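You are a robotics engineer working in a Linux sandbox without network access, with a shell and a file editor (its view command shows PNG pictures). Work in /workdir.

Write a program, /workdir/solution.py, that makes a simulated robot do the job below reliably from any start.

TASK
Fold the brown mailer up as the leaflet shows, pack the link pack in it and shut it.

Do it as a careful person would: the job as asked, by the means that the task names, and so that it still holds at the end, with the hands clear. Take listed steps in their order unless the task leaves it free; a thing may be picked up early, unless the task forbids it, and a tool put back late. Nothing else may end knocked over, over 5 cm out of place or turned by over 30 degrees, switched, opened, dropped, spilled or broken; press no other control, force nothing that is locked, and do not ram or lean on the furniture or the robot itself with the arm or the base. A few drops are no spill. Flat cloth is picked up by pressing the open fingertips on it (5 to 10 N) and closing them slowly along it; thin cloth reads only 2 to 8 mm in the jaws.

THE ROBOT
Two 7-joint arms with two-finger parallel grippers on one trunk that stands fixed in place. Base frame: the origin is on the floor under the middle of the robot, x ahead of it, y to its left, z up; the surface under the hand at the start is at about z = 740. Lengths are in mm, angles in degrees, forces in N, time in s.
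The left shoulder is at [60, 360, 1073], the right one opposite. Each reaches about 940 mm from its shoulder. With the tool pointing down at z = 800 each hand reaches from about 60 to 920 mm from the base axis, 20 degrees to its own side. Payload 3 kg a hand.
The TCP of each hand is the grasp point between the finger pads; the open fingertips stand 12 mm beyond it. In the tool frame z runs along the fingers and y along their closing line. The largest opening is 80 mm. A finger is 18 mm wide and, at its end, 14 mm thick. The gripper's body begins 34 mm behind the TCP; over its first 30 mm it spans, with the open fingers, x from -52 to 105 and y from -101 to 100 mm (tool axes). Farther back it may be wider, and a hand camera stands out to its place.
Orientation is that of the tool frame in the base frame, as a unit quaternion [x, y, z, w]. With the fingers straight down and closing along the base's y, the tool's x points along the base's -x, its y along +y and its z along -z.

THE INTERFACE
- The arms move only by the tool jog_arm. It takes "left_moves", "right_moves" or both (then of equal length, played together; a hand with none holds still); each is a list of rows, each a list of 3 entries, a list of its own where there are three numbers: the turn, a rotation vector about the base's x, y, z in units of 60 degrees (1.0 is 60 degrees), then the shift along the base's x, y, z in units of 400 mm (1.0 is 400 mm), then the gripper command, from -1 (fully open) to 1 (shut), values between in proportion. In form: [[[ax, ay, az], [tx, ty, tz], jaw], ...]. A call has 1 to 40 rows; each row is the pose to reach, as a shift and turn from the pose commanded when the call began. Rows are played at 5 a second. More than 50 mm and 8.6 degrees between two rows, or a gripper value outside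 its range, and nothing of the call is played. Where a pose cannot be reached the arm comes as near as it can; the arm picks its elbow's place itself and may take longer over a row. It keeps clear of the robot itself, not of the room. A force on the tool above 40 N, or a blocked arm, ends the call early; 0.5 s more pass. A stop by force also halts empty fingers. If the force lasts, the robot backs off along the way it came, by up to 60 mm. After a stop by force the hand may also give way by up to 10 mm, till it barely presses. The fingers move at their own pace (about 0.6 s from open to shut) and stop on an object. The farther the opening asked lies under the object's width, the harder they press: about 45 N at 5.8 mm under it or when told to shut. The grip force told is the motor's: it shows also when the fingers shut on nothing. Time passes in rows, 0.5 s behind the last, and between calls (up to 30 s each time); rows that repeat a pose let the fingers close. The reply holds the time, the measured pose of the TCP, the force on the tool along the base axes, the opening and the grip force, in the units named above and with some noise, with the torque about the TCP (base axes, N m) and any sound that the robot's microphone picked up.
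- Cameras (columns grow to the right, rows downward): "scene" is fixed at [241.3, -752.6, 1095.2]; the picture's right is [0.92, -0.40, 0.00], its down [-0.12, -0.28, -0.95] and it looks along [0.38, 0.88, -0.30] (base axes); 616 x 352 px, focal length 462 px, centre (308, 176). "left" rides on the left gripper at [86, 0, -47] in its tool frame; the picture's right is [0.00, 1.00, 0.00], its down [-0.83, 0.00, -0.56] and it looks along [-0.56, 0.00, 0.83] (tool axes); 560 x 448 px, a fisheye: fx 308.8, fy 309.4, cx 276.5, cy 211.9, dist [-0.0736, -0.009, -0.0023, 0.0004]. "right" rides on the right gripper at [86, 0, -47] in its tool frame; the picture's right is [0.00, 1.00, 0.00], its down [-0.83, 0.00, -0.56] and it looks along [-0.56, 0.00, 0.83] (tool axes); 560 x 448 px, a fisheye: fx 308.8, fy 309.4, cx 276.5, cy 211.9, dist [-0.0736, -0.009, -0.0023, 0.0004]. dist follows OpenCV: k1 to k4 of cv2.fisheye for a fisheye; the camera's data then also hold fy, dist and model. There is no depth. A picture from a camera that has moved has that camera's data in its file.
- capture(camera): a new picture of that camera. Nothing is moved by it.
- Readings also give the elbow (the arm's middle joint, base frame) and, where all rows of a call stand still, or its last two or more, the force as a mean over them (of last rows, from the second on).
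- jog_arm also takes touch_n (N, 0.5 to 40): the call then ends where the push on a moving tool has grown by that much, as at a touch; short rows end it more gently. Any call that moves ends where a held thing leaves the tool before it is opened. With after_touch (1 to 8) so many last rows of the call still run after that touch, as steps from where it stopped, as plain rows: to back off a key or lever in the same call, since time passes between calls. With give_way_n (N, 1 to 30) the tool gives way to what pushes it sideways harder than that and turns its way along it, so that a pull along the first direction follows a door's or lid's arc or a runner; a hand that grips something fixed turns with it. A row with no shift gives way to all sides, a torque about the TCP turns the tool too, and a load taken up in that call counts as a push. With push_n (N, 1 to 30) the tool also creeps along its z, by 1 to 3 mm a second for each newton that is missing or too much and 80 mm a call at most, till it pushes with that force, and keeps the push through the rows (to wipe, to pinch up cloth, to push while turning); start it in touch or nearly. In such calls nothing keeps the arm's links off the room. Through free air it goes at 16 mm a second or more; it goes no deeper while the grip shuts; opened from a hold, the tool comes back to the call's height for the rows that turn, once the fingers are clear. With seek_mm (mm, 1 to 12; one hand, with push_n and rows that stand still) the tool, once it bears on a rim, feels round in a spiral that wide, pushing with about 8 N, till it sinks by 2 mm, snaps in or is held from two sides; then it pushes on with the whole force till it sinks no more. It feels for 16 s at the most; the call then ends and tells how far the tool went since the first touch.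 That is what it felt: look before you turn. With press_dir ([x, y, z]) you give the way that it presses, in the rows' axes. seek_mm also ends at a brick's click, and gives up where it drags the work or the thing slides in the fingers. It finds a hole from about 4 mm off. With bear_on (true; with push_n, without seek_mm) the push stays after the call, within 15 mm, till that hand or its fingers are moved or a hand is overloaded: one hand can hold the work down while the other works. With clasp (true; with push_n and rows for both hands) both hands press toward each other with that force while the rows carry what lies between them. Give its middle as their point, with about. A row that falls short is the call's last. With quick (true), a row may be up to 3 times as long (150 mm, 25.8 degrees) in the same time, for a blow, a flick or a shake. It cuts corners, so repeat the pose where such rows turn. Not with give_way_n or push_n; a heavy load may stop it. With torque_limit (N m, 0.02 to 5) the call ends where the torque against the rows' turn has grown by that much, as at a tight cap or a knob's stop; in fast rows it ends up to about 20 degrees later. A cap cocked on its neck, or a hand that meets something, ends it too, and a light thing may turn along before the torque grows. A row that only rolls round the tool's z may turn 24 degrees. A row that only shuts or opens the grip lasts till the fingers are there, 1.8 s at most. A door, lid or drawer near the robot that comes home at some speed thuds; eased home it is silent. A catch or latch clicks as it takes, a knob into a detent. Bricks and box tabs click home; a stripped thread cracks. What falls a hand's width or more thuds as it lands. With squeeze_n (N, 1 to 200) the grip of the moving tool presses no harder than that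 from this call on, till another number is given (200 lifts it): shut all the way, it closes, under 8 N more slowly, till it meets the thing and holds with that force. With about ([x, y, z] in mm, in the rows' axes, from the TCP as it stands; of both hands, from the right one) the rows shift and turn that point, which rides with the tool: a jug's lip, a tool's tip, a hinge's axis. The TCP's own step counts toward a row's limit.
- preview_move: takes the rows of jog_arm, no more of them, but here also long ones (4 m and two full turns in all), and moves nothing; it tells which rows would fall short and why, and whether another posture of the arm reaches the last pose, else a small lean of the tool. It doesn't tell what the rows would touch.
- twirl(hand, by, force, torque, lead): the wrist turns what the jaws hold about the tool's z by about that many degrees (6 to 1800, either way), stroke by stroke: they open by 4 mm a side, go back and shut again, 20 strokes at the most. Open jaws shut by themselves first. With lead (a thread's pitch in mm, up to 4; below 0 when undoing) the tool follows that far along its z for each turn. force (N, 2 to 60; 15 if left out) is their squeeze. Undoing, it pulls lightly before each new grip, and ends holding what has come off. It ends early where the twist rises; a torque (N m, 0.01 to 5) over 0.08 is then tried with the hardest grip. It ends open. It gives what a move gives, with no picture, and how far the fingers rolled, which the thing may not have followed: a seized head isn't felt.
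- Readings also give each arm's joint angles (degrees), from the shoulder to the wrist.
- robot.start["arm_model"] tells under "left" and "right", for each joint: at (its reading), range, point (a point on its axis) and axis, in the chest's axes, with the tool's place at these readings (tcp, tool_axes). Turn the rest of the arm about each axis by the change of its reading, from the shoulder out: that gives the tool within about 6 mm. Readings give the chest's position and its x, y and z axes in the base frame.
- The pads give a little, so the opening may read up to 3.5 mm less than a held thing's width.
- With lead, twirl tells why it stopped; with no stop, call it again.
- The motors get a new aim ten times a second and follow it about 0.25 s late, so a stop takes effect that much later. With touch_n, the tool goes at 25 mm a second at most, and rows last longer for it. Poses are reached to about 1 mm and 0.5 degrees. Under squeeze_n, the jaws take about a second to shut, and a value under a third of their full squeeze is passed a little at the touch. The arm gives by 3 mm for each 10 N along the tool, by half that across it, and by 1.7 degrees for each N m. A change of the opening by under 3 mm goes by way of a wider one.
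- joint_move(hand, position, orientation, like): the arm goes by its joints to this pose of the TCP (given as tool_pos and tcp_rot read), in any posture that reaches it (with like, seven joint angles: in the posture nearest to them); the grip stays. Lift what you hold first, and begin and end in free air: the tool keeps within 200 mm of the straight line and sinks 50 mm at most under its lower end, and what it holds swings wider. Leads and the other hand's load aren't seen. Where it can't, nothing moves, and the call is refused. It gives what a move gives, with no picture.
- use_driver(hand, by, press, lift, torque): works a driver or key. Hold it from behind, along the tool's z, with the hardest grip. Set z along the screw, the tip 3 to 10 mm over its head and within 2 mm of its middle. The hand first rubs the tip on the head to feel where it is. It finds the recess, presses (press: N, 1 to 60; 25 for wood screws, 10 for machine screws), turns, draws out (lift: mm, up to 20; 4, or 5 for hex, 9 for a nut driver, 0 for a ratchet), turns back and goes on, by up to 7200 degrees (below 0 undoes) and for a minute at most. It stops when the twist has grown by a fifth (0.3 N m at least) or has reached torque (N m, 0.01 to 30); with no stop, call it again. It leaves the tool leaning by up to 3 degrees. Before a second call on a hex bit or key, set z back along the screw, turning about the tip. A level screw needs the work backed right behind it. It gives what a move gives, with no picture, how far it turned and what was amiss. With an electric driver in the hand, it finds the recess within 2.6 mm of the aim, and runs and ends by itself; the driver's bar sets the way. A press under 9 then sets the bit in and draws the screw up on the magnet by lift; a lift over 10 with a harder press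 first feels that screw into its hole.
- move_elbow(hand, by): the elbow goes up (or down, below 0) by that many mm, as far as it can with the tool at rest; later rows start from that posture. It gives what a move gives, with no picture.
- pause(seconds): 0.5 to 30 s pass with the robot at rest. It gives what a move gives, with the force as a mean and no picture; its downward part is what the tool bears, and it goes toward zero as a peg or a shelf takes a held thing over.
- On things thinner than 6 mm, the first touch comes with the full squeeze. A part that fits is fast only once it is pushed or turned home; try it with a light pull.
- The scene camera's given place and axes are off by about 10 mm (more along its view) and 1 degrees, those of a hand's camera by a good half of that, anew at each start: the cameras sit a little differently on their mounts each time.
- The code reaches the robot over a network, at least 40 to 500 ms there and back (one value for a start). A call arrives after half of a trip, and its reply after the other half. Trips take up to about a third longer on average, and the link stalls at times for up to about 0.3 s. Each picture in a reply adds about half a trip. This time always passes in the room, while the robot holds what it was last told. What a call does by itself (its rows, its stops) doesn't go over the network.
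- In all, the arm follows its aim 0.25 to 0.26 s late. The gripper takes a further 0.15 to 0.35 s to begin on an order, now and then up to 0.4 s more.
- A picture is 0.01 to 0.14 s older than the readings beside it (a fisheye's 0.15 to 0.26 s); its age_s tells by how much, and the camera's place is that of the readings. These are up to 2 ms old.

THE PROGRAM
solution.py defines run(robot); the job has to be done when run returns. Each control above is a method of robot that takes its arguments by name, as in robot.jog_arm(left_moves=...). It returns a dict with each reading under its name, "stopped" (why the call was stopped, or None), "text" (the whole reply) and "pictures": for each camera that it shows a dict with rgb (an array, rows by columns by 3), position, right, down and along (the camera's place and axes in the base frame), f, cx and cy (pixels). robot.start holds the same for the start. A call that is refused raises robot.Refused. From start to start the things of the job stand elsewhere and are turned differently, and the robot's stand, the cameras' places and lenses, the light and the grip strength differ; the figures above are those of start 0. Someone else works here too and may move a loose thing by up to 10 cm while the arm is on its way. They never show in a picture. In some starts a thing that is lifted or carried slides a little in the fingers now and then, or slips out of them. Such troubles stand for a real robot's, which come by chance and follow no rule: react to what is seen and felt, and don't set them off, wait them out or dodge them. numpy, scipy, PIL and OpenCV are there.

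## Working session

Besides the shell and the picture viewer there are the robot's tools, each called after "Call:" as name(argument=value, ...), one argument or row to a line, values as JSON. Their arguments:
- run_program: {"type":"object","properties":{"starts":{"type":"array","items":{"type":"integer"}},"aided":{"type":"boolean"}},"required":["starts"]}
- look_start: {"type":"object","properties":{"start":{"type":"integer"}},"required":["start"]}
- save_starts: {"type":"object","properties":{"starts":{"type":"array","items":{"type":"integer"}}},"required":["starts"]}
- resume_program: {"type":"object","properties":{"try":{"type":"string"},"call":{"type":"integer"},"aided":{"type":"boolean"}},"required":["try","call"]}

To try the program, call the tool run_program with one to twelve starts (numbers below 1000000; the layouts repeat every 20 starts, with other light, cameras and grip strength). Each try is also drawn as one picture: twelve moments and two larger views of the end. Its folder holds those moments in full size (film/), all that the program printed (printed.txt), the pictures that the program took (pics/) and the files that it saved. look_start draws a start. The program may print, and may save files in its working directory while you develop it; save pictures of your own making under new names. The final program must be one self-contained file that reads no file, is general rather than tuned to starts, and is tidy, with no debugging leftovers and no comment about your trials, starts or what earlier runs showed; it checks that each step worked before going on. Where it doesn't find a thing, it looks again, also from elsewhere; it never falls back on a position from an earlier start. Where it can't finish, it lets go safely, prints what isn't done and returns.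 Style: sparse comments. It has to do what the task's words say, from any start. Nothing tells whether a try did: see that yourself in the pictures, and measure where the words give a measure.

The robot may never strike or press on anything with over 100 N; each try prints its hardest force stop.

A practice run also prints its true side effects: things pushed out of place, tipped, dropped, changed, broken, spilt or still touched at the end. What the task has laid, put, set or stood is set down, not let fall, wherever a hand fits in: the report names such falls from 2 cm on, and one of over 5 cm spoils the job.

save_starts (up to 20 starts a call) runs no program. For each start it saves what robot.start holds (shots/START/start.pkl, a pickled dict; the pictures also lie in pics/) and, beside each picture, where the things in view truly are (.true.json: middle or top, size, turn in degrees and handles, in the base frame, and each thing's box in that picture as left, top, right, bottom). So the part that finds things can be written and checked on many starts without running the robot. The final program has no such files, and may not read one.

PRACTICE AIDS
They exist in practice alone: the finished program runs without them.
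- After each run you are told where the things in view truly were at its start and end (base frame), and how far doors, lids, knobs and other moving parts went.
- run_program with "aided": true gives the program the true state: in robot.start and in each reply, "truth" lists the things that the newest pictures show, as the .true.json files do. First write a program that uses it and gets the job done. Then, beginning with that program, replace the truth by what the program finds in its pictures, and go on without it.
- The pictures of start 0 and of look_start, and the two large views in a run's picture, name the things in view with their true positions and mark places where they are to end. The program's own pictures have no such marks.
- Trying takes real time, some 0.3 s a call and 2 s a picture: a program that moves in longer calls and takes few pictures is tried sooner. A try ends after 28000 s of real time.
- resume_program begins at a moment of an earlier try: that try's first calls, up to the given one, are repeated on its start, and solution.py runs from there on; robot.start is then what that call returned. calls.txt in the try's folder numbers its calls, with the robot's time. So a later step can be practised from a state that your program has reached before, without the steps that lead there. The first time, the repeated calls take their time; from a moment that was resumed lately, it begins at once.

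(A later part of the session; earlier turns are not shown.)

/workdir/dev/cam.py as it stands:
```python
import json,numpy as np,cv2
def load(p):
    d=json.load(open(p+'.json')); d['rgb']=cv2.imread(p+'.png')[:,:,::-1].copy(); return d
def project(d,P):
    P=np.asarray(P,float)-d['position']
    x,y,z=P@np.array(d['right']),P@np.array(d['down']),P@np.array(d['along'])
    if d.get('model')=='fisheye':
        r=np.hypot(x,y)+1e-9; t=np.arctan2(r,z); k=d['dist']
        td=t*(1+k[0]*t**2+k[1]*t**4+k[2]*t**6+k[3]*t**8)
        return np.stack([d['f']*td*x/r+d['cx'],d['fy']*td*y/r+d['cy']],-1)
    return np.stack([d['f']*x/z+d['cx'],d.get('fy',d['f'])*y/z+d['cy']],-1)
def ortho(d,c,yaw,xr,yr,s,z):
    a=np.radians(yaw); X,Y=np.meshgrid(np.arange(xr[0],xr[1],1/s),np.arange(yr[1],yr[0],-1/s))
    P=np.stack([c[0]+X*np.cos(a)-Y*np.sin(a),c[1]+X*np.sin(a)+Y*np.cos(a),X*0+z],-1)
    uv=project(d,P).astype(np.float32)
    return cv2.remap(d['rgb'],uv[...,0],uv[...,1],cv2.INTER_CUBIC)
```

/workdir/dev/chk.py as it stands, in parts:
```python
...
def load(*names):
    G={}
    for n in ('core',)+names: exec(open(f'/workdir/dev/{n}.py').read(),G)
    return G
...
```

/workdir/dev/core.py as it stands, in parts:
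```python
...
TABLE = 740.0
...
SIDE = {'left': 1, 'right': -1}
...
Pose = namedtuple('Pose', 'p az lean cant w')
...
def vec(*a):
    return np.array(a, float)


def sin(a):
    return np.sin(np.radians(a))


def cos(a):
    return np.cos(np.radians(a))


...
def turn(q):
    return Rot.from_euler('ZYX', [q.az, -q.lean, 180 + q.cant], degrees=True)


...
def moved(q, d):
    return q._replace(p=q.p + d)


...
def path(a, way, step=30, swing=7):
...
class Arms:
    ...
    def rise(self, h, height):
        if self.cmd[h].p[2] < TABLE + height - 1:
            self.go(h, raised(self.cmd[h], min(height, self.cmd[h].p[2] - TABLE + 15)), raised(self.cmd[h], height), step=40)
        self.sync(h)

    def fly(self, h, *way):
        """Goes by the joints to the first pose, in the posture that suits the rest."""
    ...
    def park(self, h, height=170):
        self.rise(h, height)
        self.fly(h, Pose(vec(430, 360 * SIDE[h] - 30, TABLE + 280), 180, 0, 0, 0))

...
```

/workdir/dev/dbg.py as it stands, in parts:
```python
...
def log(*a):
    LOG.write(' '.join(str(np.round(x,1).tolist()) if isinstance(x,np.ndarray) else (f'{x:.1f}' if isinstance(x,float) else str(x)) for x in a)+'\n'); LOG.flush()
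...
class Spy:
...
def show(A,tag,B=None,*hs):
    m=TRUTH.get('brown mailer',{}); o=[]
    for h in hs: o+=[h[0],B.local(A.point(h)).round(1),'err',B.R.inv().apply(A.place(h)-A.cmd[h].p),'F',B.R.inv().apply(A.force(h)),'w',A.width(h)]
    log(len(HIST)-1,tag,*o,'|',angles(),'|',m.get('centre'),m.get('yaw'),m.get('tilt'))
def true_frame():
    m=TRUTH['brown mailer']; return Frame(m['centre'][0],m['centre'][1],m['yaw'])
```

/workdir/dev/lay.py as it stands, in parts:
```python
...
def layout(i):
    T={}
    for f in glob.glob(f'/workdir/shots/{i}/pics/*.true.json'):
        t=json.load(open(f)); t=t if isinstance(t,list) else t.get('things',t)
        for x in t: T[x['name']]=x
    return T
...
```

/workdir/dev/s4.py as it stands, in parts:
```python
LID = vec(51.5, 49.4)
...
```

```bash
cd /workdir && ./lq 'vee 71' | sed -E 's/lW=[0-9]+ |rW=[0-9]+ //g'; ./mont - 'pics/*' 3 0.8 '1:'
```

```text
18 vee 71 108 l [-47,-22.2,70.5] F [0.4,-3.4,1.9] w 50.2 | bw=92 fw=87 l=69 riw=84 rwt=95 tf=107 | [471,-90,741] -90.0 0
19 shut 74 l [-46.9,-27.9,73] F [0.2,1.1,3.8] w 50.0 | bw=92 fw=87 l=71 riw=84 rwt=95 tf=99 | [471,-90,741] -90.0 0
20 shut 77 l [-47.5,-38.3,74] F [-0.4,0.9,2.9] w 49.8 | bw=92 fw=87 l=75 riw=84 rwt=95 tf=98 | [471,-90,741] -90.0 0
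21 shut 83 l [-47.5,-41,67.7] F [0.5,0.6,2.8] w 49.6 | bw=92 fw=87 l=80 riw=84 rwt=95 tf=96 | [471,-90,741] -90.0 0
22 shut 88 l [-47.3,-40.4,61.3] F [0.3,0.2,2.1] w 49.6 | bw=92 fw=87 l=86 riw=84 rwt=95 tf=92 | [471,-90,741] -90.0 0
23 shut 91 l [-47.5,-40.1,58.2] F [-0.7,0.4,2.2] w 49.7 | bw=92 fw=85 l=86 riw=84 rwt=95 tf=90 | [471,-90,741] -90.0 0
24 shut 93 l [-47.5,-40.2,55.6] F [0.9,0.7,2] w 49.7 | bw=92 fw=85 l=86 riw=84 rwt=95 tf=88 | [471,-90,741] -90.0 0
25 shut 95 l [-47.6,-39.9,55.3] F [-1.6,-2.5,9.2] w 49.3 | bw=92 fw=85 l=86 riw=84 rwt=95 tf=88 | [471,-90,741] -90.0 0
26 off l [-47.9,-39.3,63.1] F [0.4,0.5,-0.4] w 49.7 | bw=92 fw=85 l=91 riw=84 rwt=95 tf=88 | [471,-90,742] -90.0 0
27 off l [-47.9,-40.6,103.1] F [0.4,-0.3,-0.2] w 49.7 | bw=92 fw=85 l=91 riw=84 rwt=95 tf=88 | [471,-90,742] -90.0 0
36 end | bw=92 fw=85 l=91 riw=84 rwt=95 tf=88 | [471,-90,741] -90.0 0
/workdir/runs/048_start16 4
```

View /workdir/dev/t.png

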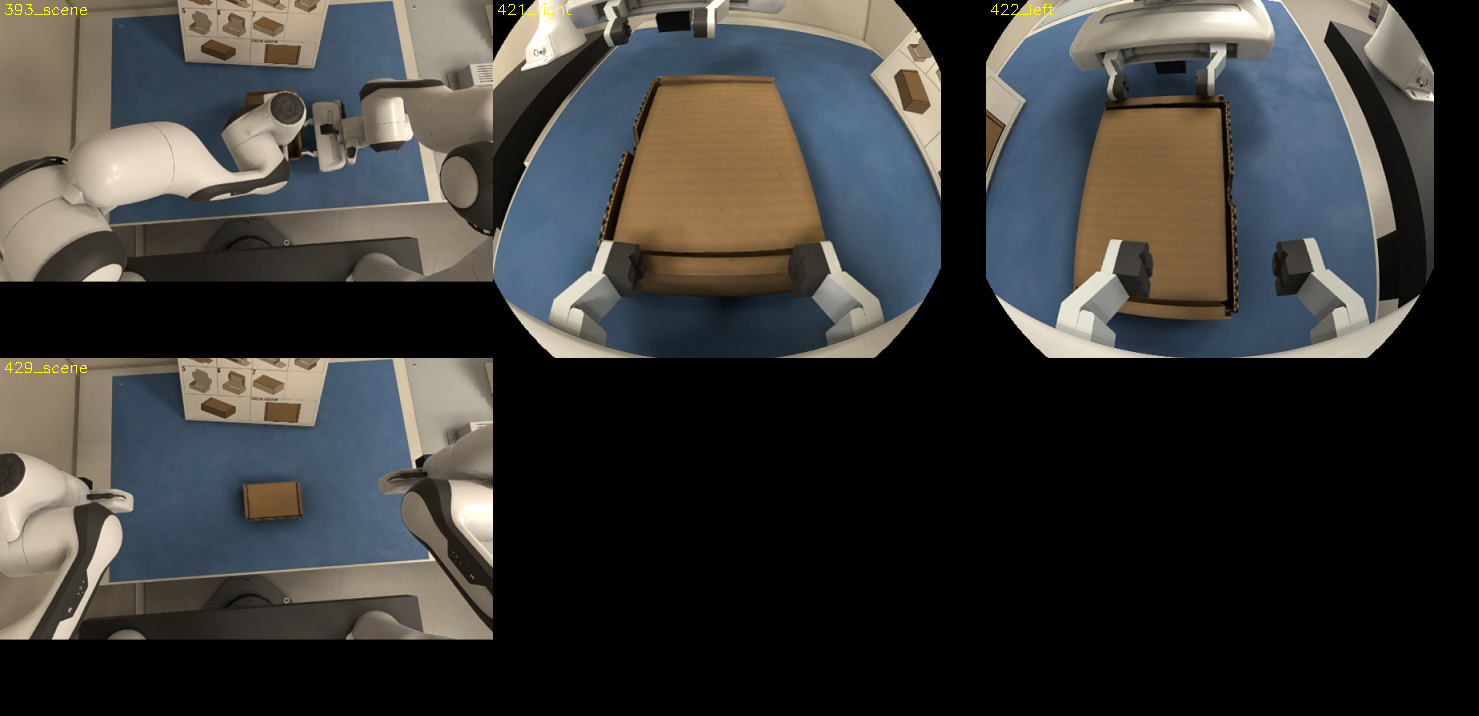

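```bash
cd /workdir
python3 - <<'E'
import sys,pickle,json; sys.path.insert(0,'dev')
from lay import layout
import numpy as np, cv2
for i in range(20):
    T=layout(i); s=pickle.load(open(f'shots/{i}/start.pkl','rb')); p=s['pictures']['left']
    m=T['brown mailer']; k=T.get('link pack',{}); l=T.get('leaflet',{})
    print(i,m['centre'],m['yaw'],k.get('centre'),k.get('yaw'),l.get('centre'),l.get('yaw'),s['chest position'],s['left_tool_pos'],round(p['f']),p['cx'],p['cy'],p['dist'][0],p['rgb'].shape[:2])
print({k:v for k,v in p.items() if k!='rgb'})
ims=[]
for i in range(0,20):
    s=pickle.load(open(f'shots/{i}/start.pkl','rb')); ims.append(cv2.resize(s['pictures']['left' if i%2 else 'right']['rgb'][:,:,::-1],None,fx=.45,fy=.45,interpolation=cv2.INTER_AREA))
cv2.imwrite('dev/t.png',np.vstack([np.hstack(ims[i:i+5]) for i in range(0,20,5)]))
E
```

```text
0 [512.0, -82.0, 741.0] 119.0 [705.0, 158.0, 755.0] 112.0 None None [-0.1, 0.0, 1073.1] [625.0, 233.1, 1075.6] 309 276.5 211.9 -0.0736 (448, 560)
1 [491.0, -103.0, 741.0] -124.0 [579.0, 228.0, 755.0] 115.0 [890.0, -162.0, 873.0] -91.0 [-0.0, 0.0, 1073.1] [653.8, 212.0, 979.4] 309 276.5 211.9 -0.0736 (448, 560)
2 [409.0, 27.0, 741.0] -142.0 [502.0, 256.0, 755.0] 55.0 [801.0, 53.0, 873.0] -86.0 [0.2, 0.1, 1073.0] [415.2, 315.1, 992.8] 309 276.5 211.9 -0.0736 (448, 560)
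3 [502.0, 66.0, 741.0] -177.0 [399.0, 254.0, 755.0] -56.0 [799.0, -20.0, 873.0] -90.0 [-0.2, 0.1, 1073.1] [536.6, 390.0, 978.2] 309 276.5 211.9 -0.0736 (448, 560)
4 [422.0, -69.0, 741.0] -118.0 [486.0, 260.0, 755.0] -82.0 [744.0, 14.0, 873.0] -81.0 [-0.1, 0.1, 1072.9] [570.0, 224.7, 1051.2] 309 276.5 211.9 -0.0736 (448, 560)
5 [530.0, -34.0, 741.0] -170.0 [593.0, 280.0, 755.0] -172.0 None None [0.0, 0.1, 1072.9] [545.3, 264.1, 974.7] 309 276.5 211.9 -0.0736 (448, 560)
6 [472.0, -36.0, 741.0] -135.0 [579.0, 200.0, 755.0] -85.0 [840.0, -117.0, 873.0] -71.0 [-0.0, -0.1, 1073.0] [450.9, 266.5, 1022.9] 309 276.5 211.9 -0.0736 (448, 560)
7 [560.0, 83.0, 741.0] -148.0 [510.0, 269.0, 755.0] 15.0 None None [-0.0, -0.0, 1073.1] [454.0, 327.3, 1060.0] 309 276.5 211.9 -0.0736 (448, 560)
8 [411.0, -36.0, 741.0] 32.0 [449.0, 352.0, 755.0] -164.0 [753.0, -2.0, 873.0] -105.0 [-0.0, -0.1, 1073.0] [454.2, 242.5, 1052.3] 309 276.5 211.9 -0.0736 (448, 560)
9 [422.0, -45.0, 741.0] 169.0 [577.0, 206.0, 755.0] -28.0 [786.0, -165.0, 873.0] -99.0 [-0.1, -0.0, 1073.0] [530.8, 226.6, 1007.7] 309 276.5 211.9 -0.0736 (448, 560)
10 [456.0, 94.0, 741.0] 178.0 [365.0, 436.0, 755.0] -133.0 [768.0, 120.0, 873.0] -101.0 [-0.1, -0.1, 1073.0] [398.9, 398.3, 991.2] 309 276.5 211.9 -0.0736 (448, 560)
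11 [415.0, -59.0, 741.0] -107.0 [398.0, 171.0, 755.0] 110.0 [781.0, -41.0, 873.0] -86.0 [0.2, 0.0, 1072.9] [619.3, 291.2, 1005.8] 309 276.5 211.9 -0.0736 (448, 560)
12 [515.0, -56.0, 741.0] 48.0 [620.0, 176.0, 755.0] -64.0 None None [0.1, 0.2, 1073.1] [537.3, 230.5, 1051.2] 309 276.5 211.9 -0.0736 (448, 560)
13 [512.0, -30.0, 741.0] -72.0 [412.0, 262.0, 755.0] -37.0 [840.0, -104.0, 873.0] -105.0 [-0.2, 0.1, 1073.1] [513.7, 216.5, 1058.7] 309 276.5 211.9 -0.0736 (448, 560)
14 [414.0, -41.0, 741.0] 9.0 [501.0, 265.0, 755.0] 70.0 [755.0, 66.0, 873.0] -80.0 [-0.0, 0.0, 1073.1] [517.4, 298.0, 1032.9] 309 276.5 211.9 -0.0736 (448, 560)
15 [607.0, -3.0, 741.0] 154.0 [518.0, 335.0, 755.0] 89.0 [897.0, -163.0, 873.0] -98.0 [0.1, -0.0, 1073.1] [525.3, 351.8, 1012.0] 309 276.5 211.9 -0.0736 (448, 560)
16 [464.0, -106.0, 741.0] -148.0 [446.0, 184.0, 755.0] -1.0 None None [0.1, 0.1, 1072.9] [541.8, 214.1, 1001.9] 309 276.5 211.9 -0.0736 (448, 560)
17 [598.0, -18.0, 742.0] -131.0 [580.0, 340.0, 755.0] -104.0 None None [0.1, 0.1, 1072.9] [462.0, 255.7, 1046.0] 309 276.5 211.9 -0.0736 (448, 560)
18 [521.0, -39.0, 741.0] 167.0 [502.0, 355.0, 755.0] -78.0 None None [-0.0, 0.0, 1073.0] [557.4, 326.5, 1060.0] 309 276.5 211.9 -0.0736 (448, 560)
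19 [479.0, 0.0, 741.0] 94.0 [473.0, 294.0, 755.0] -28.0 [816.0, -56.0, 873.0] -99.0 [0.1, 0.1, 1073.2] [558.5, 341.4, 1004.2] 309 276.5 211.9 -0.0736 (448, 560)
{'position': array([ 471.7,  341.6, 1052.1]), 'right': array([-5.e-04,  1.e+00, -6.e-04]), 'down': array([8.271e-01, 8.000e-04, 5.621e-01]), 'along': array([ 5.621e-01, -2.000e-04, -8.271e-01]), 'f': 308.8, 'cx': 276.5, 'cy': 211.9, 'fy': 309.4, 'dist': array([-0.0736, -0.009 , -0.0023,  0.0004]), 'model': 'fisheye', 'age_s': 0.185}
```

View /workdir/dev/t.png

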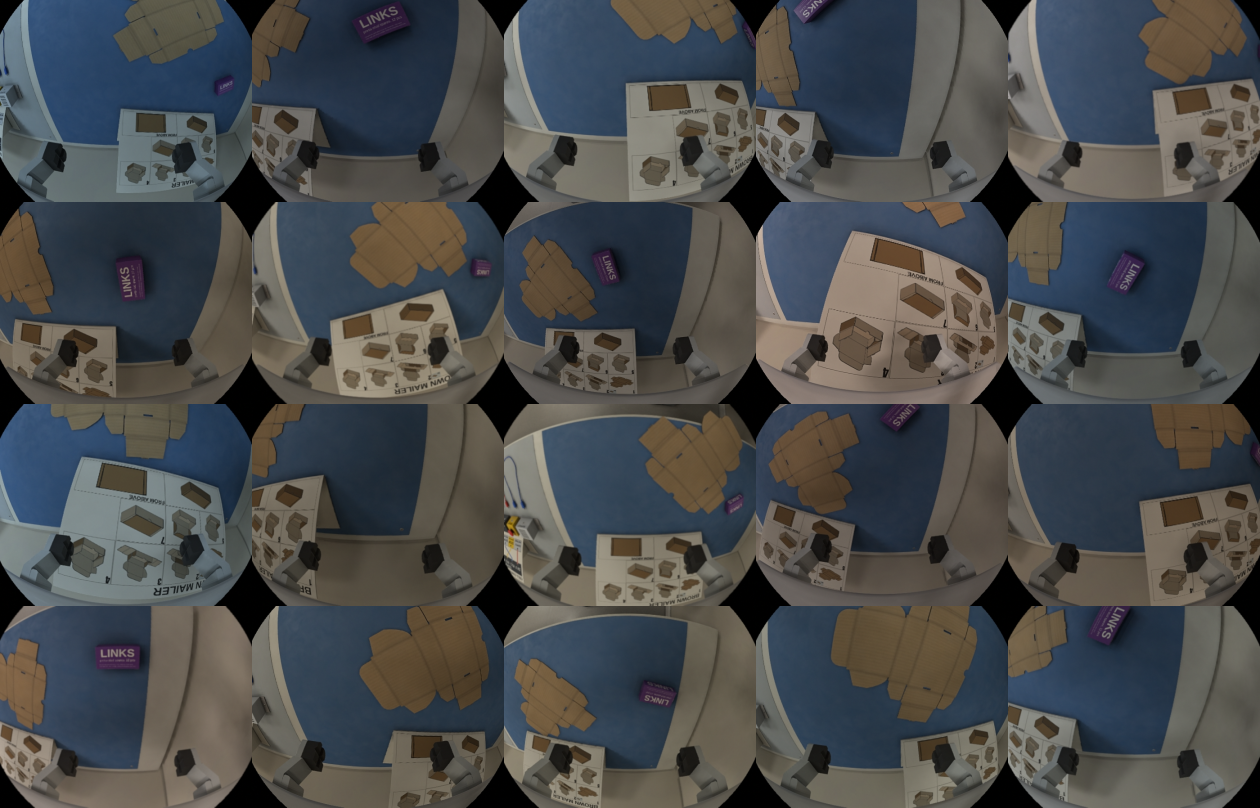

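```bash
cd /workdir && cat > dev/e24.py <<'E'
def view_pose(target, az, lean, far):
    q = Pose(vec(0, 0, 0), az, lean, 0, 0)
    return moved(q, target - turn(q).apply(vec(86, 0, -47) + far * vec(-sin(26), 0, cos(26))))
def run(robot):
    A=Arms(Spy(robot)); A.robot.capture(camera='scene'); B=true_frame(); P=[]
    for h in SIDE:
        A.rise(h,330)
        A.fly(h,Pose(vec(440,210*SIDE[h],TABLE+370),180,22,0,0))
    for h in SIDE: P.append((h,A.robot.capture(camera=h)))
    for h in SIDE: A.park(h)
    for h in SIDE:
        for az,lean in ((180-50*SIDE[h],22),(180-150*SIDE[h],22)):
            A.fly(h,view_pose(B.at(0,50,0),az,lean,300)); P.append((h,A.robot.capture(camera=h))); show(A,'view',B,h)
        A.park(h)
    pickle.dump(P,open('views.pkl','wb'))
E
./mk core dbg e24
python3 - <<'E'
import sys,pickle,json; sys.path.insert(0,'dev')
from lay import layout
from cam import project
from model import *
out=[]
for i in range(20):
    T=layout(i); s=pickle.load(open(f'shots/{i}/start.pkl','rb'))
    for h in('left','right'):
        p=s['pictures'][h]; L=np.log(cv2.blur(p['rgb'].astype(np.float32),(3,3))+4); u=L[...,0]-L[...,2]; v=L[...,1]-(L[...,0]+L[...,2])/2
        def at(P):
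            uv=np.round(project(p,P)).astype(int); k=(uv[:,0]>40)&(uv[:,0]<520)&(uv[:,1]>10)&(uv[:,1]<290); uv=uv[k]
            return np.array([np.median(a[uv[:,1],uv[:,0]]) for a in(u,v,L[...,1])]) if len(uv)>20 else np.full(3,np.nan)
        g=np.random.rand(400,2)*2-1
        m=T['brown mailer']; c=at(Rot.from_euler('z',m['yaw'],degrees=True).apply(np.c_[g*(70,140)+(0,50),g[:,0]*0+2])+m['centre'])
        m=T['link pack']; k=at(Rot.from_euler('z',m['yaw'],degrees=True).apply(np.c_[g*(40,20),g[:,0]*0+15])+m['centre'])
        ok=L[...,1]>3; t=np.percentile(u[ok],5); b=ok&(u<t+.25); mat=np.array([np.median(a[b]) for a in(u,v,L[...,1])])
        w=np.array([np.median(a[435:445,240:320]) for a in(u,v,L[...,1])])
        out.append(np.r_[mat,c-mat,k-mat,w-mat])
out=np.array(out); np.set_printoptions(precision=2,suppress=True,linewidth=200)
print('mat u v l | card | pack | hand'); print(np.nanmin(out,0)); print(np.nanmedian(out,0)); print(np.nanmax(out,0))
E
```

```text
mat u v l | card | pack | hand
[-0.84 -0.02  3.86  1.01  0.04  0.11  0.41 -0.5  -0.43  0.54 -0.01  0.14]
[-0.5   0.01  4.18  1.04  0.05  0.27  0.45 -0.42 -0.22  0.7   0.02  0.49]
[-0.41  0.04  4.55  1.09  0.06  0.55  0.49 -0.22  0.41  0.74  0.03  0.72]
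```

Call:
run_program(
  starts=[0,8,11,15],
  aided=true,
)

```text
start 0: the program ran to its end; ended at 27 s after 17 calls; force stops 0; side effects: none; picture: runs/049_start0/film.png
truly, at the start (base frame, mm): brown mailer middle [512.0, -82.0, 741.0], turned 119.0 degrees; link pack middle [705.0, 158.0, 755.0], turned 112.0 degrees; brown mailer inside top [508.0, -84.0, 743.0], turned 119.0 degrees; brown mailer left inner wall middle [591.0, -222.0, 741.0], turned to -0.0 degrees (shut 90.0, open 0.0); brown mailer left wall top middle [578.0, -199.0, 741.0], turned to -0.0 degrees (shut 90.0, open 0.0); brown mailer left outer wall middle [565.0, -175.0, 741.0], turned to -0.0 degrees (shut 90.0, open 0.0); brown mailer left back ear middle [497.0, -207.0, 741.0], turned to 0.0 degrees (shut 90.0, open 0.0); brown mailer left front ear middle [626.0, -134.0, 741.0], turned to -0.0 degrees (shut 90.0, open 0.0); brown mailer left lid wing middle [424.0, -233.0, 741.0], turned to 0.0 degrees (shut 90.0, open 0.0); brown mailer back wall middle [446.0, -119.0, 741.0], turned to -0.0 degrees (shut 90.0, open 0.0); brown mailer front wall middle [577.0, -45.0, 741.0], turned to 0.0 degrees (shut 90.0, open 0.0); brown mailer right front ear middle [526.0, 44.0, 741.0], turned to -0.0 degrees (shut 90.0, open 0.0); brown mailer lid middle [381.0, -155.0, 741.0], turned to -0.0 degrees (shut 90.0, open 0.0); brown mailer right inner wall middle [432.0, 59.0, 741.0], turned to 0.0 degrees (shut 90.0, open 0.0); brown mailer right wall top middle [445.0, 36.0, 741.0], turned to 0.0 degrees (shut 90.0, open 0.0); brown mailer tuck flap middle [320.0, -190.0, 741.0], turned to -0.0 degrees (shut 90.0, open 0.0)
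truly, at the end (base frame, mm): brown mailer middle [512.0, -82.0, 741.0], turned 119.0 degrees; link pack middle [705.0, 158.0, 755.0], turned 112.0 degrees; brown mailer inside top [508.0, -84.0, 743.0], turned 119.0 degrees; brown mailer left lid wing middle [424.0, -233.0, 741.0], turned to 0.0 degrees (shut 90.0, open 0.0); brown mailer left back ear middle [497.0, -207.0, 741.0], turned to 0.0 degrees (shut 90.0, open 0.0); brown mailer tuck flap middle [320.0, -190.0, 741.0], turned to -0.0 degrees (shut 90.0, open 0.0); brown mailer left inner wall middle [591.0, -222.0, 741.0], turned to -0.0 degrees (shut 90.0, open 0.0); brown mailer lid middle [381.0, -155.0, 741.0], turned to -0.0 degrees (shut 90.0, open 0.0); brown mailer left wall top middle [578.0, -199.0, 741.0], turned to -0.0 degrees (shut 90.0, open 0.0); brown mailer left outer wall middle [565.0, -175.0, 741.0], turned to -0.0 degrees (shut 90.0, open 0.0); brown mailer right inner wall middle [432.0, 59.0, 741.0], turned to 0.0 degrees (shut 90.0, open 0.0); brown mailer back wall middle [446.0, -119.0, 741.0], turned to -0.0 degrees (shut 90.0, open 0.0); brown mailer right wall top middle [445.0, 36.0, 741.0], turned to 0.0 degrees (shut 90.0, open 0.0); brown mailer right front ear middle [526.0, 44.0, 741.0], turned to -0.0 degrees (shut 90.0, open 0.0); brown mailer right outer wall middle [459.0, 12.0, 741.0], turned to -0.0 degrees (shut 90.0, open 0.0); brown mailer left front ear middle [626.0, -134.0, 741.0], turned to -0.0 degrees (shut 90.0, open 0.0)
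truly, parts that move: brown mailer left inner wall turns from 90 (shut) to 0 (open) degrees: -0 at the start, -0 to -0 on the way, -0 at the end; brown mailer left wall top turns from 90 (shut) to 0 (open) degrees: -0 at the start, -0 to -0 on the way, -0 at the end; brown mailer left outer wall turns from 90 (shut) to 0 (open) degrees: -0 at the start, -0 to -0 on the way, -0 at the end; brown mailer left back ear turns from 90 (shut) to 0 (open) degrees: 0 at the start, 0 to 0 on the way, 0 at the end; brown mailer left front ear turns from 90 (shut) to 0 (open) degrees: -0 at the start, -0 to -0 on the way, -0 at the end; brown mailer left lid wing turns from 90 (shut) to 0 (open) degrees: 0 at the start, 0 to 0 on the way, 0 at the end; brown mailer back wall turns from 90 (shut) to 0 (open) degrees: -0 at the start, -0 to -0 on the way, -0 at the end; brown mailer front wall turns from 90 (shut) to 0 (open) degrees: 0 at the start, 0 to 0 on the way, 0 at the end

start 8: the program ran to its end; ended at 28 s after 19 calls; force stops 0; side effects: none; picture: runs/049_start8/film.png
truly, at the start (base frame, mm): brown mailer middle [411.0, -36.0, 741.0], turned 32.0 degrees; link pack middle [449.0, 352.0, 755.0], turned -164.0 degrees; brown mailer inside top [409.0, -32.0, 743.0], turned 32.0 degrees; leaflet middle [753.0, -2.0, 873.0], turned -105.0 degrees; brown mailer right front ear middle [537.0, -44.0, 741.0], turned to -0.0 degrees (shut 90.0, open 0.0); brown mailer right lid wing middle [406.0, 139.0, 741.0], turned to 0.0 degrees (shut 90.0, open 0.0); brown mailer right inner wall middle [548.0, 50.0, 741.0], turned to 0.0 degrees (shut 90.0, open 0.0); brown mailer right wall top middle [525.0, 36.0, 741.0], turned to -0.0 degrees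 (shut 90.0, open 0.0); brown mailer front wall middle [451.0, -99.0, 741.0], turned to 0.0 degrees (shut 90.0, open 0.0); brown mailer right outer wall middle [502.0, 22.0, 741.0], turned to -0.0 degrees (shut 90.0, open 0.0); brown mailer right back ear middle [458.0, 81.0, 741.0], turned to 0.0 degrees (shut 90.0, open 0.0); brown mailer tuck flap middle [294.0, 150.0, 741.0], turned to -0.0 degrees (shut 90.0, open 0.0); brown mailer lid middle [331.0, 91.0, 741.0], turned to -0.0 degrees (shut 90.0, open 0.0); brown mailer back wall middle [371.0, 28.0, 741.0], turned to -0.0 degrees (shut 90.0, open 0.0); brown mailer left front ear middle [364.0, -153.0, 741.0], turned to -0.0 degrees (shut 90.0, open 0.0); brown mailer left lid wing middle [255.0, 44.0, 741.0], turned to 0.0 degrees (shut 90.0, open 0.0)
truly, at the end (base frame, mm): brown mailer middle [411.0, -36.0, 741.0], turned 32.0 degrees; link pack middle [449.0, 352.0, 755.0], turned -164.0 degrees; brown mailer inside top [409.0, -32.0, 743.0], turned 32.0 degrees; brown mailer right lid wing middle [406.0, 139.0, 741.0], turned to 0.0 degrees (shut 90.0, open 0.0); brown mailer tuck flap middle [294.0, 150.0, 741.0], turned to -0.0 degrees (shut 90.0, open 0.0); brown mailer left front ear middle [364.0, -153.0, 741.0], turned to -0.0 degrees (shut 90.0, open 0.0); brown mailer right back ear middle [458.0, 81.0, 741.0], turned to 0.0 degrees (shut 90.0, open 0.0); brown mailer lid middle [331.0, 91.0, 741.0], turned to -0.0 degrees (shut 90.0, open 0.0); brown mailer front wall middle [451.0, -99.0, 741.0], turned to 0.0 degrees (shut 90.0, open 0.0); brown mailer right inner wall middle [548.0, 50.0, 741.0], turned to 0.0 degrees (shut 90.0, open 0.0); brown mailer back wall middle [371.0, 28.0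, 741.0], turned to -0.0 degrees (shut 90.0, open 0.0); brown mailer right wall top middle [525.0, 36.0, 741.0], turned to -0.0 degrees (shut 90.0, open 0.0); brown mailer left inner wall middle [275.0, -122.0, 741.0], turned to 0.0 degrees (shut 90.0, open 0.0); brown mailer left wall top middle [297.0, -108.0, 741.0], turned to -0.0 degrees (shut 90.0, open 0.0); brown mailer left outer wall middle [320.0, -93.0, 741.0], turned to -0.0 degrees (shut 90.0, open 0.0); brown mailer right outer wall middle [502.0, 22.0, 741.0], turned to -0.0 degrees (shut 90.0, open 0.0)
truly, parts that move: brown mailer right front ear turns from 90 (shut) to 0 (open) degrees: -0 at the start, -0 to -0 on the way, -0 at the end; brown mailer right lid wing turns from 90 (shut) to 0 (open) degrees: 0 at the start, 0 to 0 on the way, 0 at the end; brown mailer right inner wall turns from 90 (shut) to 0 (open) degrees: 0 at the start, 0 to 0 on the way, 0 at the end; brown mailer right wall top turns from 90 (shut) to 0 (open) degrees: -0 at the start, -0 to -0 on the way, -0 at the end; brown mailer front wall turns from 90 (shut) to 0 (open) degrees: 0 at the start, 0 to 0 on the way, 0 at the end; brown mailer right outer wall turns from 90 (shut) to 0 (open) degrees: -0 at the start, -0 to -0 on the way, -0 at the end; brown mailer right back ear turns from 90 (shut) to 0 (open) degrees: 0 at the start, 0 to 0 on the way, 0 at the end; brown mailer tuck flap turns from 90 (shut) to 0 (open) degrees: -0 at the start, -0 to -0 on the way, -0 at the end

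start 11: the program ran to its end; ended at 31 s after 19 calls; force stops 0; side effects: none; picture: runs/049_start11/film.png
truly, at the start (base frame, mm): brown mailer middle [415.0, -59.0, 741.0], turned -107.0 degrees; link pack middle [398.0, 171.0, 755.0], turned 110.0 degrees; brown mailer inside top [419.0, -60.0, 743.0], turned -107.0 degrees; leaflet middle [781.0, -41.0, 873.0], turned -86.0 degrees; brown mailer tuck flap middle [625.0, -124.0, 741.0], turned to -0.0 degrees (shut 90.0, open 0.0); brown mailer right lid wing middle [533.0, -188.0, 741.0], turned to 0.0 degrees (shut 90.0, open 0.0); brown mailer lid middle [558.0, -103.0, 741.0], turned to -0.0 degrees (shut 90.0, open 0.0); brown mailer right back ear middle [456.0, -178.0, 741.0], turned to 0.0 degrees (shut 90.0, open 0.0); brown mailer left lid wing middle [585.0, -18.0, 741.0], turned to 0.0 degrees (shut 90.0, open 0.0); brown mailer back wall middle [487.0, -81.0, 741.0], turned to -0.0 degrees (shut 90.0, open 0.0); brown mailer left inner wall middle [462.0, 95.0, 741.0], turned to 0.0 degrees (shut 90.0, open 0.0); brown mailer left wall top middle [454.0, 70.0, 741.0], turned to -0.0 degrees (shut 90.0, open 0.0); brown mailer left back ear middle [516.0, 17.0, 741.0], turned to 0.0 degrees (shut 90.0, open 0.0); brown mailer right outer wall middle [383.0, -162.0, 741.0], turned to -0.0 degrees (shut 90.0, open 0.0); brown mailer left outer wall middle [446.0, 44.0, 741.0], turned to -0.0 degrees (shut 90.0, open 0.0); brown mailer right wall top middle [375.0, -188.0, 741.0], turned to -0.0 degrees (shut 90.0, open 0.0)
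truly, at the end (base frame, mm): brown mailer middle [415.0, -59.0, 741.0], turned -107.0 degrees; link pack middle [398.0, 171.0, 755.0], turned 110.0 degrees; brown mailer inside top [419.0, -60.0, 743.0], turned -107.0 degrees; brown mailer right inner wall middle [367.0, -213.0, 741.0], turned to 0.0 degrees (shut 90.0, open 0.0); brown mailer right wall top middle [375.0, -188.0, 741.0], turned to -0.0 degrees (shut 90.0, open 0.0); brown mailer right back ear middle [456.0, -178.0, 741.0], turned to 0.0 degrees (shut 90.0, open 0.0); brown mailer right lid wing middle [533.0, -188.0, 741.0], turned to 0.0 degrees (shut 90.0, open 0.0); brown mailer right outer wall middle [383.0, -162.0, 741.0], turned to -0.0 degrees (shut 90.0, open 0.0); brown mailer left inner wall middle [462.0, 95.0, 741.0], turned to 0.0 degrees (shut 90.0, open 0.0); brown mailer left wall top middle [454.0, 70.0, 741.0], turned to -0.0 degrees (shut 90.0, open 0.0); brown mailer left front ear middle [374.0, 60.0, 741.0], turned to -0.0 degrees (shut 90.0, open 0.0); brown mailer right front ear middle [314.0, -135.0, 741.0], turned to -0.0 degrees (shut 90.0, open 0.0); brown mailer left outer wall middle [446.0, 44.0, 741.0], turned to -0.0 degrees (shut 90.0, open 0.0); brown mailer back wall middle [487.0, -81.0, 741.0], turned to -0.0 degrees (shut 90.0, open 0.0); brown mailer lid middle [558.0, -103.0, 741.0], turned to -0.0 degrees (shut 90.0, open 0.0); brown mailer left back ear middle [516.0, 17.0, 741.0], turned to 0.0 degrees (shut 90.0, open 0.0)
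truly, parts that move: brown mailer tuck flap turns from 90 (shut) to 0 (open) degrees: -0 at the start, -0 to -0 on the way, -0 at the end; brown mailer right lid wing turns from 90 (shut) to 0 (open) degrees: 0 at the start, 0 to 0 on the way, 0 at the end; brown mailer lid turns from 90 (shut) to 0 (open) degrees: -0 at the start, -0 to -0 on the way, -0 at the end; brown mailer right back ear turns from 90 (shut) to 0 (open) degrees: 0 at the start, 0 to 0 on the way, 0 at the end; brown mailer left lid wing turns from 90 (shut) to 0 (open) degrees: 0 at the start, 0 to 0 on the way, 0 at the end; brown mailer back wall turns from 90 (shut) to 0 (open) degrees: -0 at the start, -0 to -0 on the way, -0 at the end; brown mailer left inner wall turns from 90 (shut) to 0 (open) degrees: 0 at the start, 0 to 0 on the way, 0 at the end; brown mailer left wall top turns from 90 (shut) to 0 (open) degrees: -0 at the start, -0 to -0 on the way, -0 at the end

start 15: the program ran to its end; ended at 29 s after 18 calls; force stops 0; side effects: none; picture: runs/049_start15/film.png
truly, at the start (base frame, mm): brown mailer middle [607.0, -3.0, 741.0], turned 154.0 degrees; link pack middle [518.0, 335.0, 755.0], turned 89.0 degrees; brown mailer inside top [605.0, -6.0, 743.0], turned 154.0 degrees; leaflet middle [897.0, -163.0, 873.0], turned -98.0 degrees; brown mailer left back ear middle [666.0, -114.0, 741.0], turned to 0.0 degrees (shut 90.0, open 0.0); brown mailer left lid wing middle [620.0, -177.0, 741.0], turned to 0.0 degrees (shut 90.0, open 0.0); brown mailer left wall top middle [728.0, -62.0, 741.0], turned to -0.0 degrees (shut 90.0, open 0.0); brown mailer left outer wall middle [704.0, -50.0, 741.0], turned to -0.0 degrees (shut 90.0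, open 0.0); brown mailer left inner wall middle [752.0, -74.0, 741.0], turned to 0.0 degrees (shut 90.0, open 0.0); brown mailer lid middle [541.0, -137.0, 741.0], turned to -0.0 degrees (shut 90.0, open 0.0); brown mailer back wall middle [574.0, -71.0, 741.0], turned to -0.0 degrees (shut 90.0, open 0.0); brown mailer right front ear middle [549.0, 109.0, 741.0], turned to -0.0 degrees (shut 90.0, open 0.0); brown mailer tuck flap middle [510.0, -200.0, 741.0], turned to -0.0 degrees (shut 90.0, open 0.0); brown mailer left front ear middle [732.0, 19.0, 741.0], turned to -0.0 degrees (shut 90.0, open 0.0); brown mailer right inner wall middle [463.0, 69.0, 741.0], turned to 0.0 degrees (shut 90.0, open 0.0); brown mailer right wall top middle [486.0, 57.0, 741.0], turned to -0.0 degrees (shut 90.0, open 0.0)
truly, at the end (base frame, mm): brown mailer middle [607.0, -3.0, 741.0], turned 154.0 degrees; link pack middle [518.0, 335.0, 755.0], turned 89.0 degrees; brown mailer inside top [605.0, -6.0, 743.0], turned 154.0 degrees; brown mailer tuck flap middle [510.0, -200.0, 741.0], turned to -0.0 degrees (shut 90.0, open 0.0); brown mailer right front ear middle [549.0, 109.0, 741.0], turned to -0.0 degrees (shut 90.0, open 0.0); brown mailer right inner wall middle [463.0, 69.0, 741.0], turned to 0.0 degrees (shut 90.0, open 0.0); brown mailer lid middle [541.0, -137.0, 741.0], turned to -0.0 degrees (shut 90.0, open 0.0); brown mailer right wall top middle [486.0, 57.0, 741.0], turned to -0.0 degrees (shut 90.0, open 0.0); brown mailer left lid wing middle [620.0, -177.0, 741.0], turned to 0.0 degrees (shut 90.0, open 0.0); brown mailer right lid wing middle [461.0, -98.0, 741.0], turned to 0.0 degrees (shut 90.0, open 0.0); brown mailer right outer wall middle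 [511.0, 45.0, 741.0], turned to -0.0 degrees (shut 90.0, open 0.0); brown mailer front wall middle [641.0, 65.0, 741.0], turned to 0.0 degrees (shut 90.0, open 0.0); brown mailer back wall middle [574.0, -71.0, 741.0], turned to -0.0 degrees (shut 90.0, open 0.0)
truly, parts that move: brown mailer left back ear turns from 90 (shut) to 0 (open) degrees: 0 at the start, 0 to 0 on the way, 0 at the end; brown mailer left lid wing turns from 90 (shut) to 0 (open) degrees: 0 at the start, 0 to 0 on the way, 0 at the end; brown mailer left wall top turns from 90 (shut) to 0 (open) degrees: -0 at the start, -0 to -0 on the way, -0 at the end; brown mailer left outer wall turns from 90 (shut) to 0 (open) degrees: -0 at the start, -0 to -0 on the way, -0 at the end; brown mailer left inner wall turns from 90 (shut) to 0 (open) degrees: 0 at the start, 0 to 0 on the way, 0 at the end; brown mailer lid turns from 90 (shut) to 0 (open) degrees: -0 at the start, -0 to -0 on the way, -0 at the end; brown mailer back wall turns from 90 (shut) to 0 (open) degrees: -0 at the start, -0 to -0 on the way, -0 at the end; brown mailer right front ear turns from 90 (shut) to 0 (open) degrees: -0 at the start, -0 to -0 on the way, -0 at the end
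```

```bash
cd /workdir && python3 - <<'E'
import pickle,cv2,numpy as np
rows=[]
for s in (8,15):
    P=pickle.load(open(f'runs/049_start{s}/views.pkl','rb'))
    ims=[cv2.resize(np.clip(r['pictures'][h]['rgb'][:,:,::-1]*1.4,0,255).astype(np.uint8),None,fx=.7,fy=.7,interpolation=cv2.INTER_AREA) for h,r in P]
    rows+= [np.hstack(ims[:3]),np.hstack(ims[3:])]
cv2.imwrite('dev/t.png',np.vstack(rows)); print(P[0][1].keys(), P[0][1]['text'][:300])
E
./lg 4 | cut -c1-120
```

```text
dict_keys(['stopped', 'text', 'taken', 'truth', 'pictures']) taken
== 049_start0
9 view l [-35.8, 43.0, 211.5] err [0.0, 0.0, 0.0] F [-0.9, 0.5, -0.4] w 79.9 |  | [512.0, -82.0, 741.0] 119.0 0
11 view l [-0.8, 86.5, 212.7] err [0.0, 0.0, 0.0] F [0.5, 0.2, -0.1] w 79.9 |  | [512.0, -82.0, 741.0] 119.0 0
14 view r [13.3, 15.6, 212.5] err [0.0, 0.0, 0.0] F [-0.4, -0.6, 0.0] w 80.0 |  | [512.0, -82.0, 741.0] 119.0 0
16 view r [31.3, 69.3, 212.4] err [0.0, 0.0, 0.0] F [0.1, -0.2, 0.3] w 80.0 |  | [512.0, -82.0, 741.0] 119.0 0
== 049_start11
11 view l [20.0, 80.5, 212.1] err [0.0, 0.0, 0.0] F [-0.5, -0.7, -0.1] w 80.0 |  | [415.0, -59.0, 741.0] -107.0 0
13 view l [26.4, 24.9, 211.9] err [0.0, 0.0, 0.0] F [-0.8, -0.2, 0.3] w 80.0 |  | [415.0, -59.0, 741.0] -107.0 0
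16 view r [-33.9, 63.8, 212.4] err [0.0, 0.0, 0.0] F [0.1, 0.1, -0.9] w 80.0 |  | [415.0, -59.0, 741.0] -107.0 0
18 view r [-7.9, 14.0, 212.2] err [0.0, 0.0, 0.0] F [0.4, -0.6, -0.1] w 80.0 |  | [415.0, -59.0, 741.0] -107.0 0
== 049_start15
10 view l [-33.1, 64.5, 211.6] err [0.0, 0.0, 0.0] F [-0.5, 0.1, 0.1] w 80.0 |  | [607.0, -3.0, 741.0] 154.0 0
12 view l [20.7, 79.9, 211.7] err [0.0, 0.0, 0.0] F [0.4, 0.2, -0.1] w 80.0 |  | [607.0, -3.0, 741.0] 154.0 0
15 view r [-8.8, 14.1, 211.4] err [0.0, 0.0, 0.0] F [0.3, 0.3, -0.7] w 80.1 |  | [607.0, -3.0, 741.0] 154.0 0
17 view r [36.5, 47.4, 212.0] err [0.0, 0.0, 0.0] F [-0.4, 0.3, -1.2] w 80.1 |  | [607.0, -3.0, 741.0] 154.0 0
== 049_start8
11 view l [4.7, 13.7, 212.3] err [0.0, 0.0, 0.0] F [0.7, 0.0, -0.1] w 80.1 |  | [411.0, -36.0, 741.0] 32.0 0
13 view l [-37.1, 51.4, 212.0] err [0.0, 0.0, 0.0] F [-0.0, 0.5, -0.1] w 80.1 |  | [411.0, -36.0, 741.0] 32.0 0
16 view r [34.2, 61.7, 212.1] err [0.0, 0.0, 0.0] F [-0.0, 0.1, 0.2] w 80.1 |  | [411.0, -36.0, 741.0] 32.0 0
18 view r [-17.3, 82.6, 212.2] err [0.0, 0.0, 0.0] F [0.1, -0.6, 0.5] w 80.1 |  | [411.0, -36.0, 741.0] 32.0 0
```

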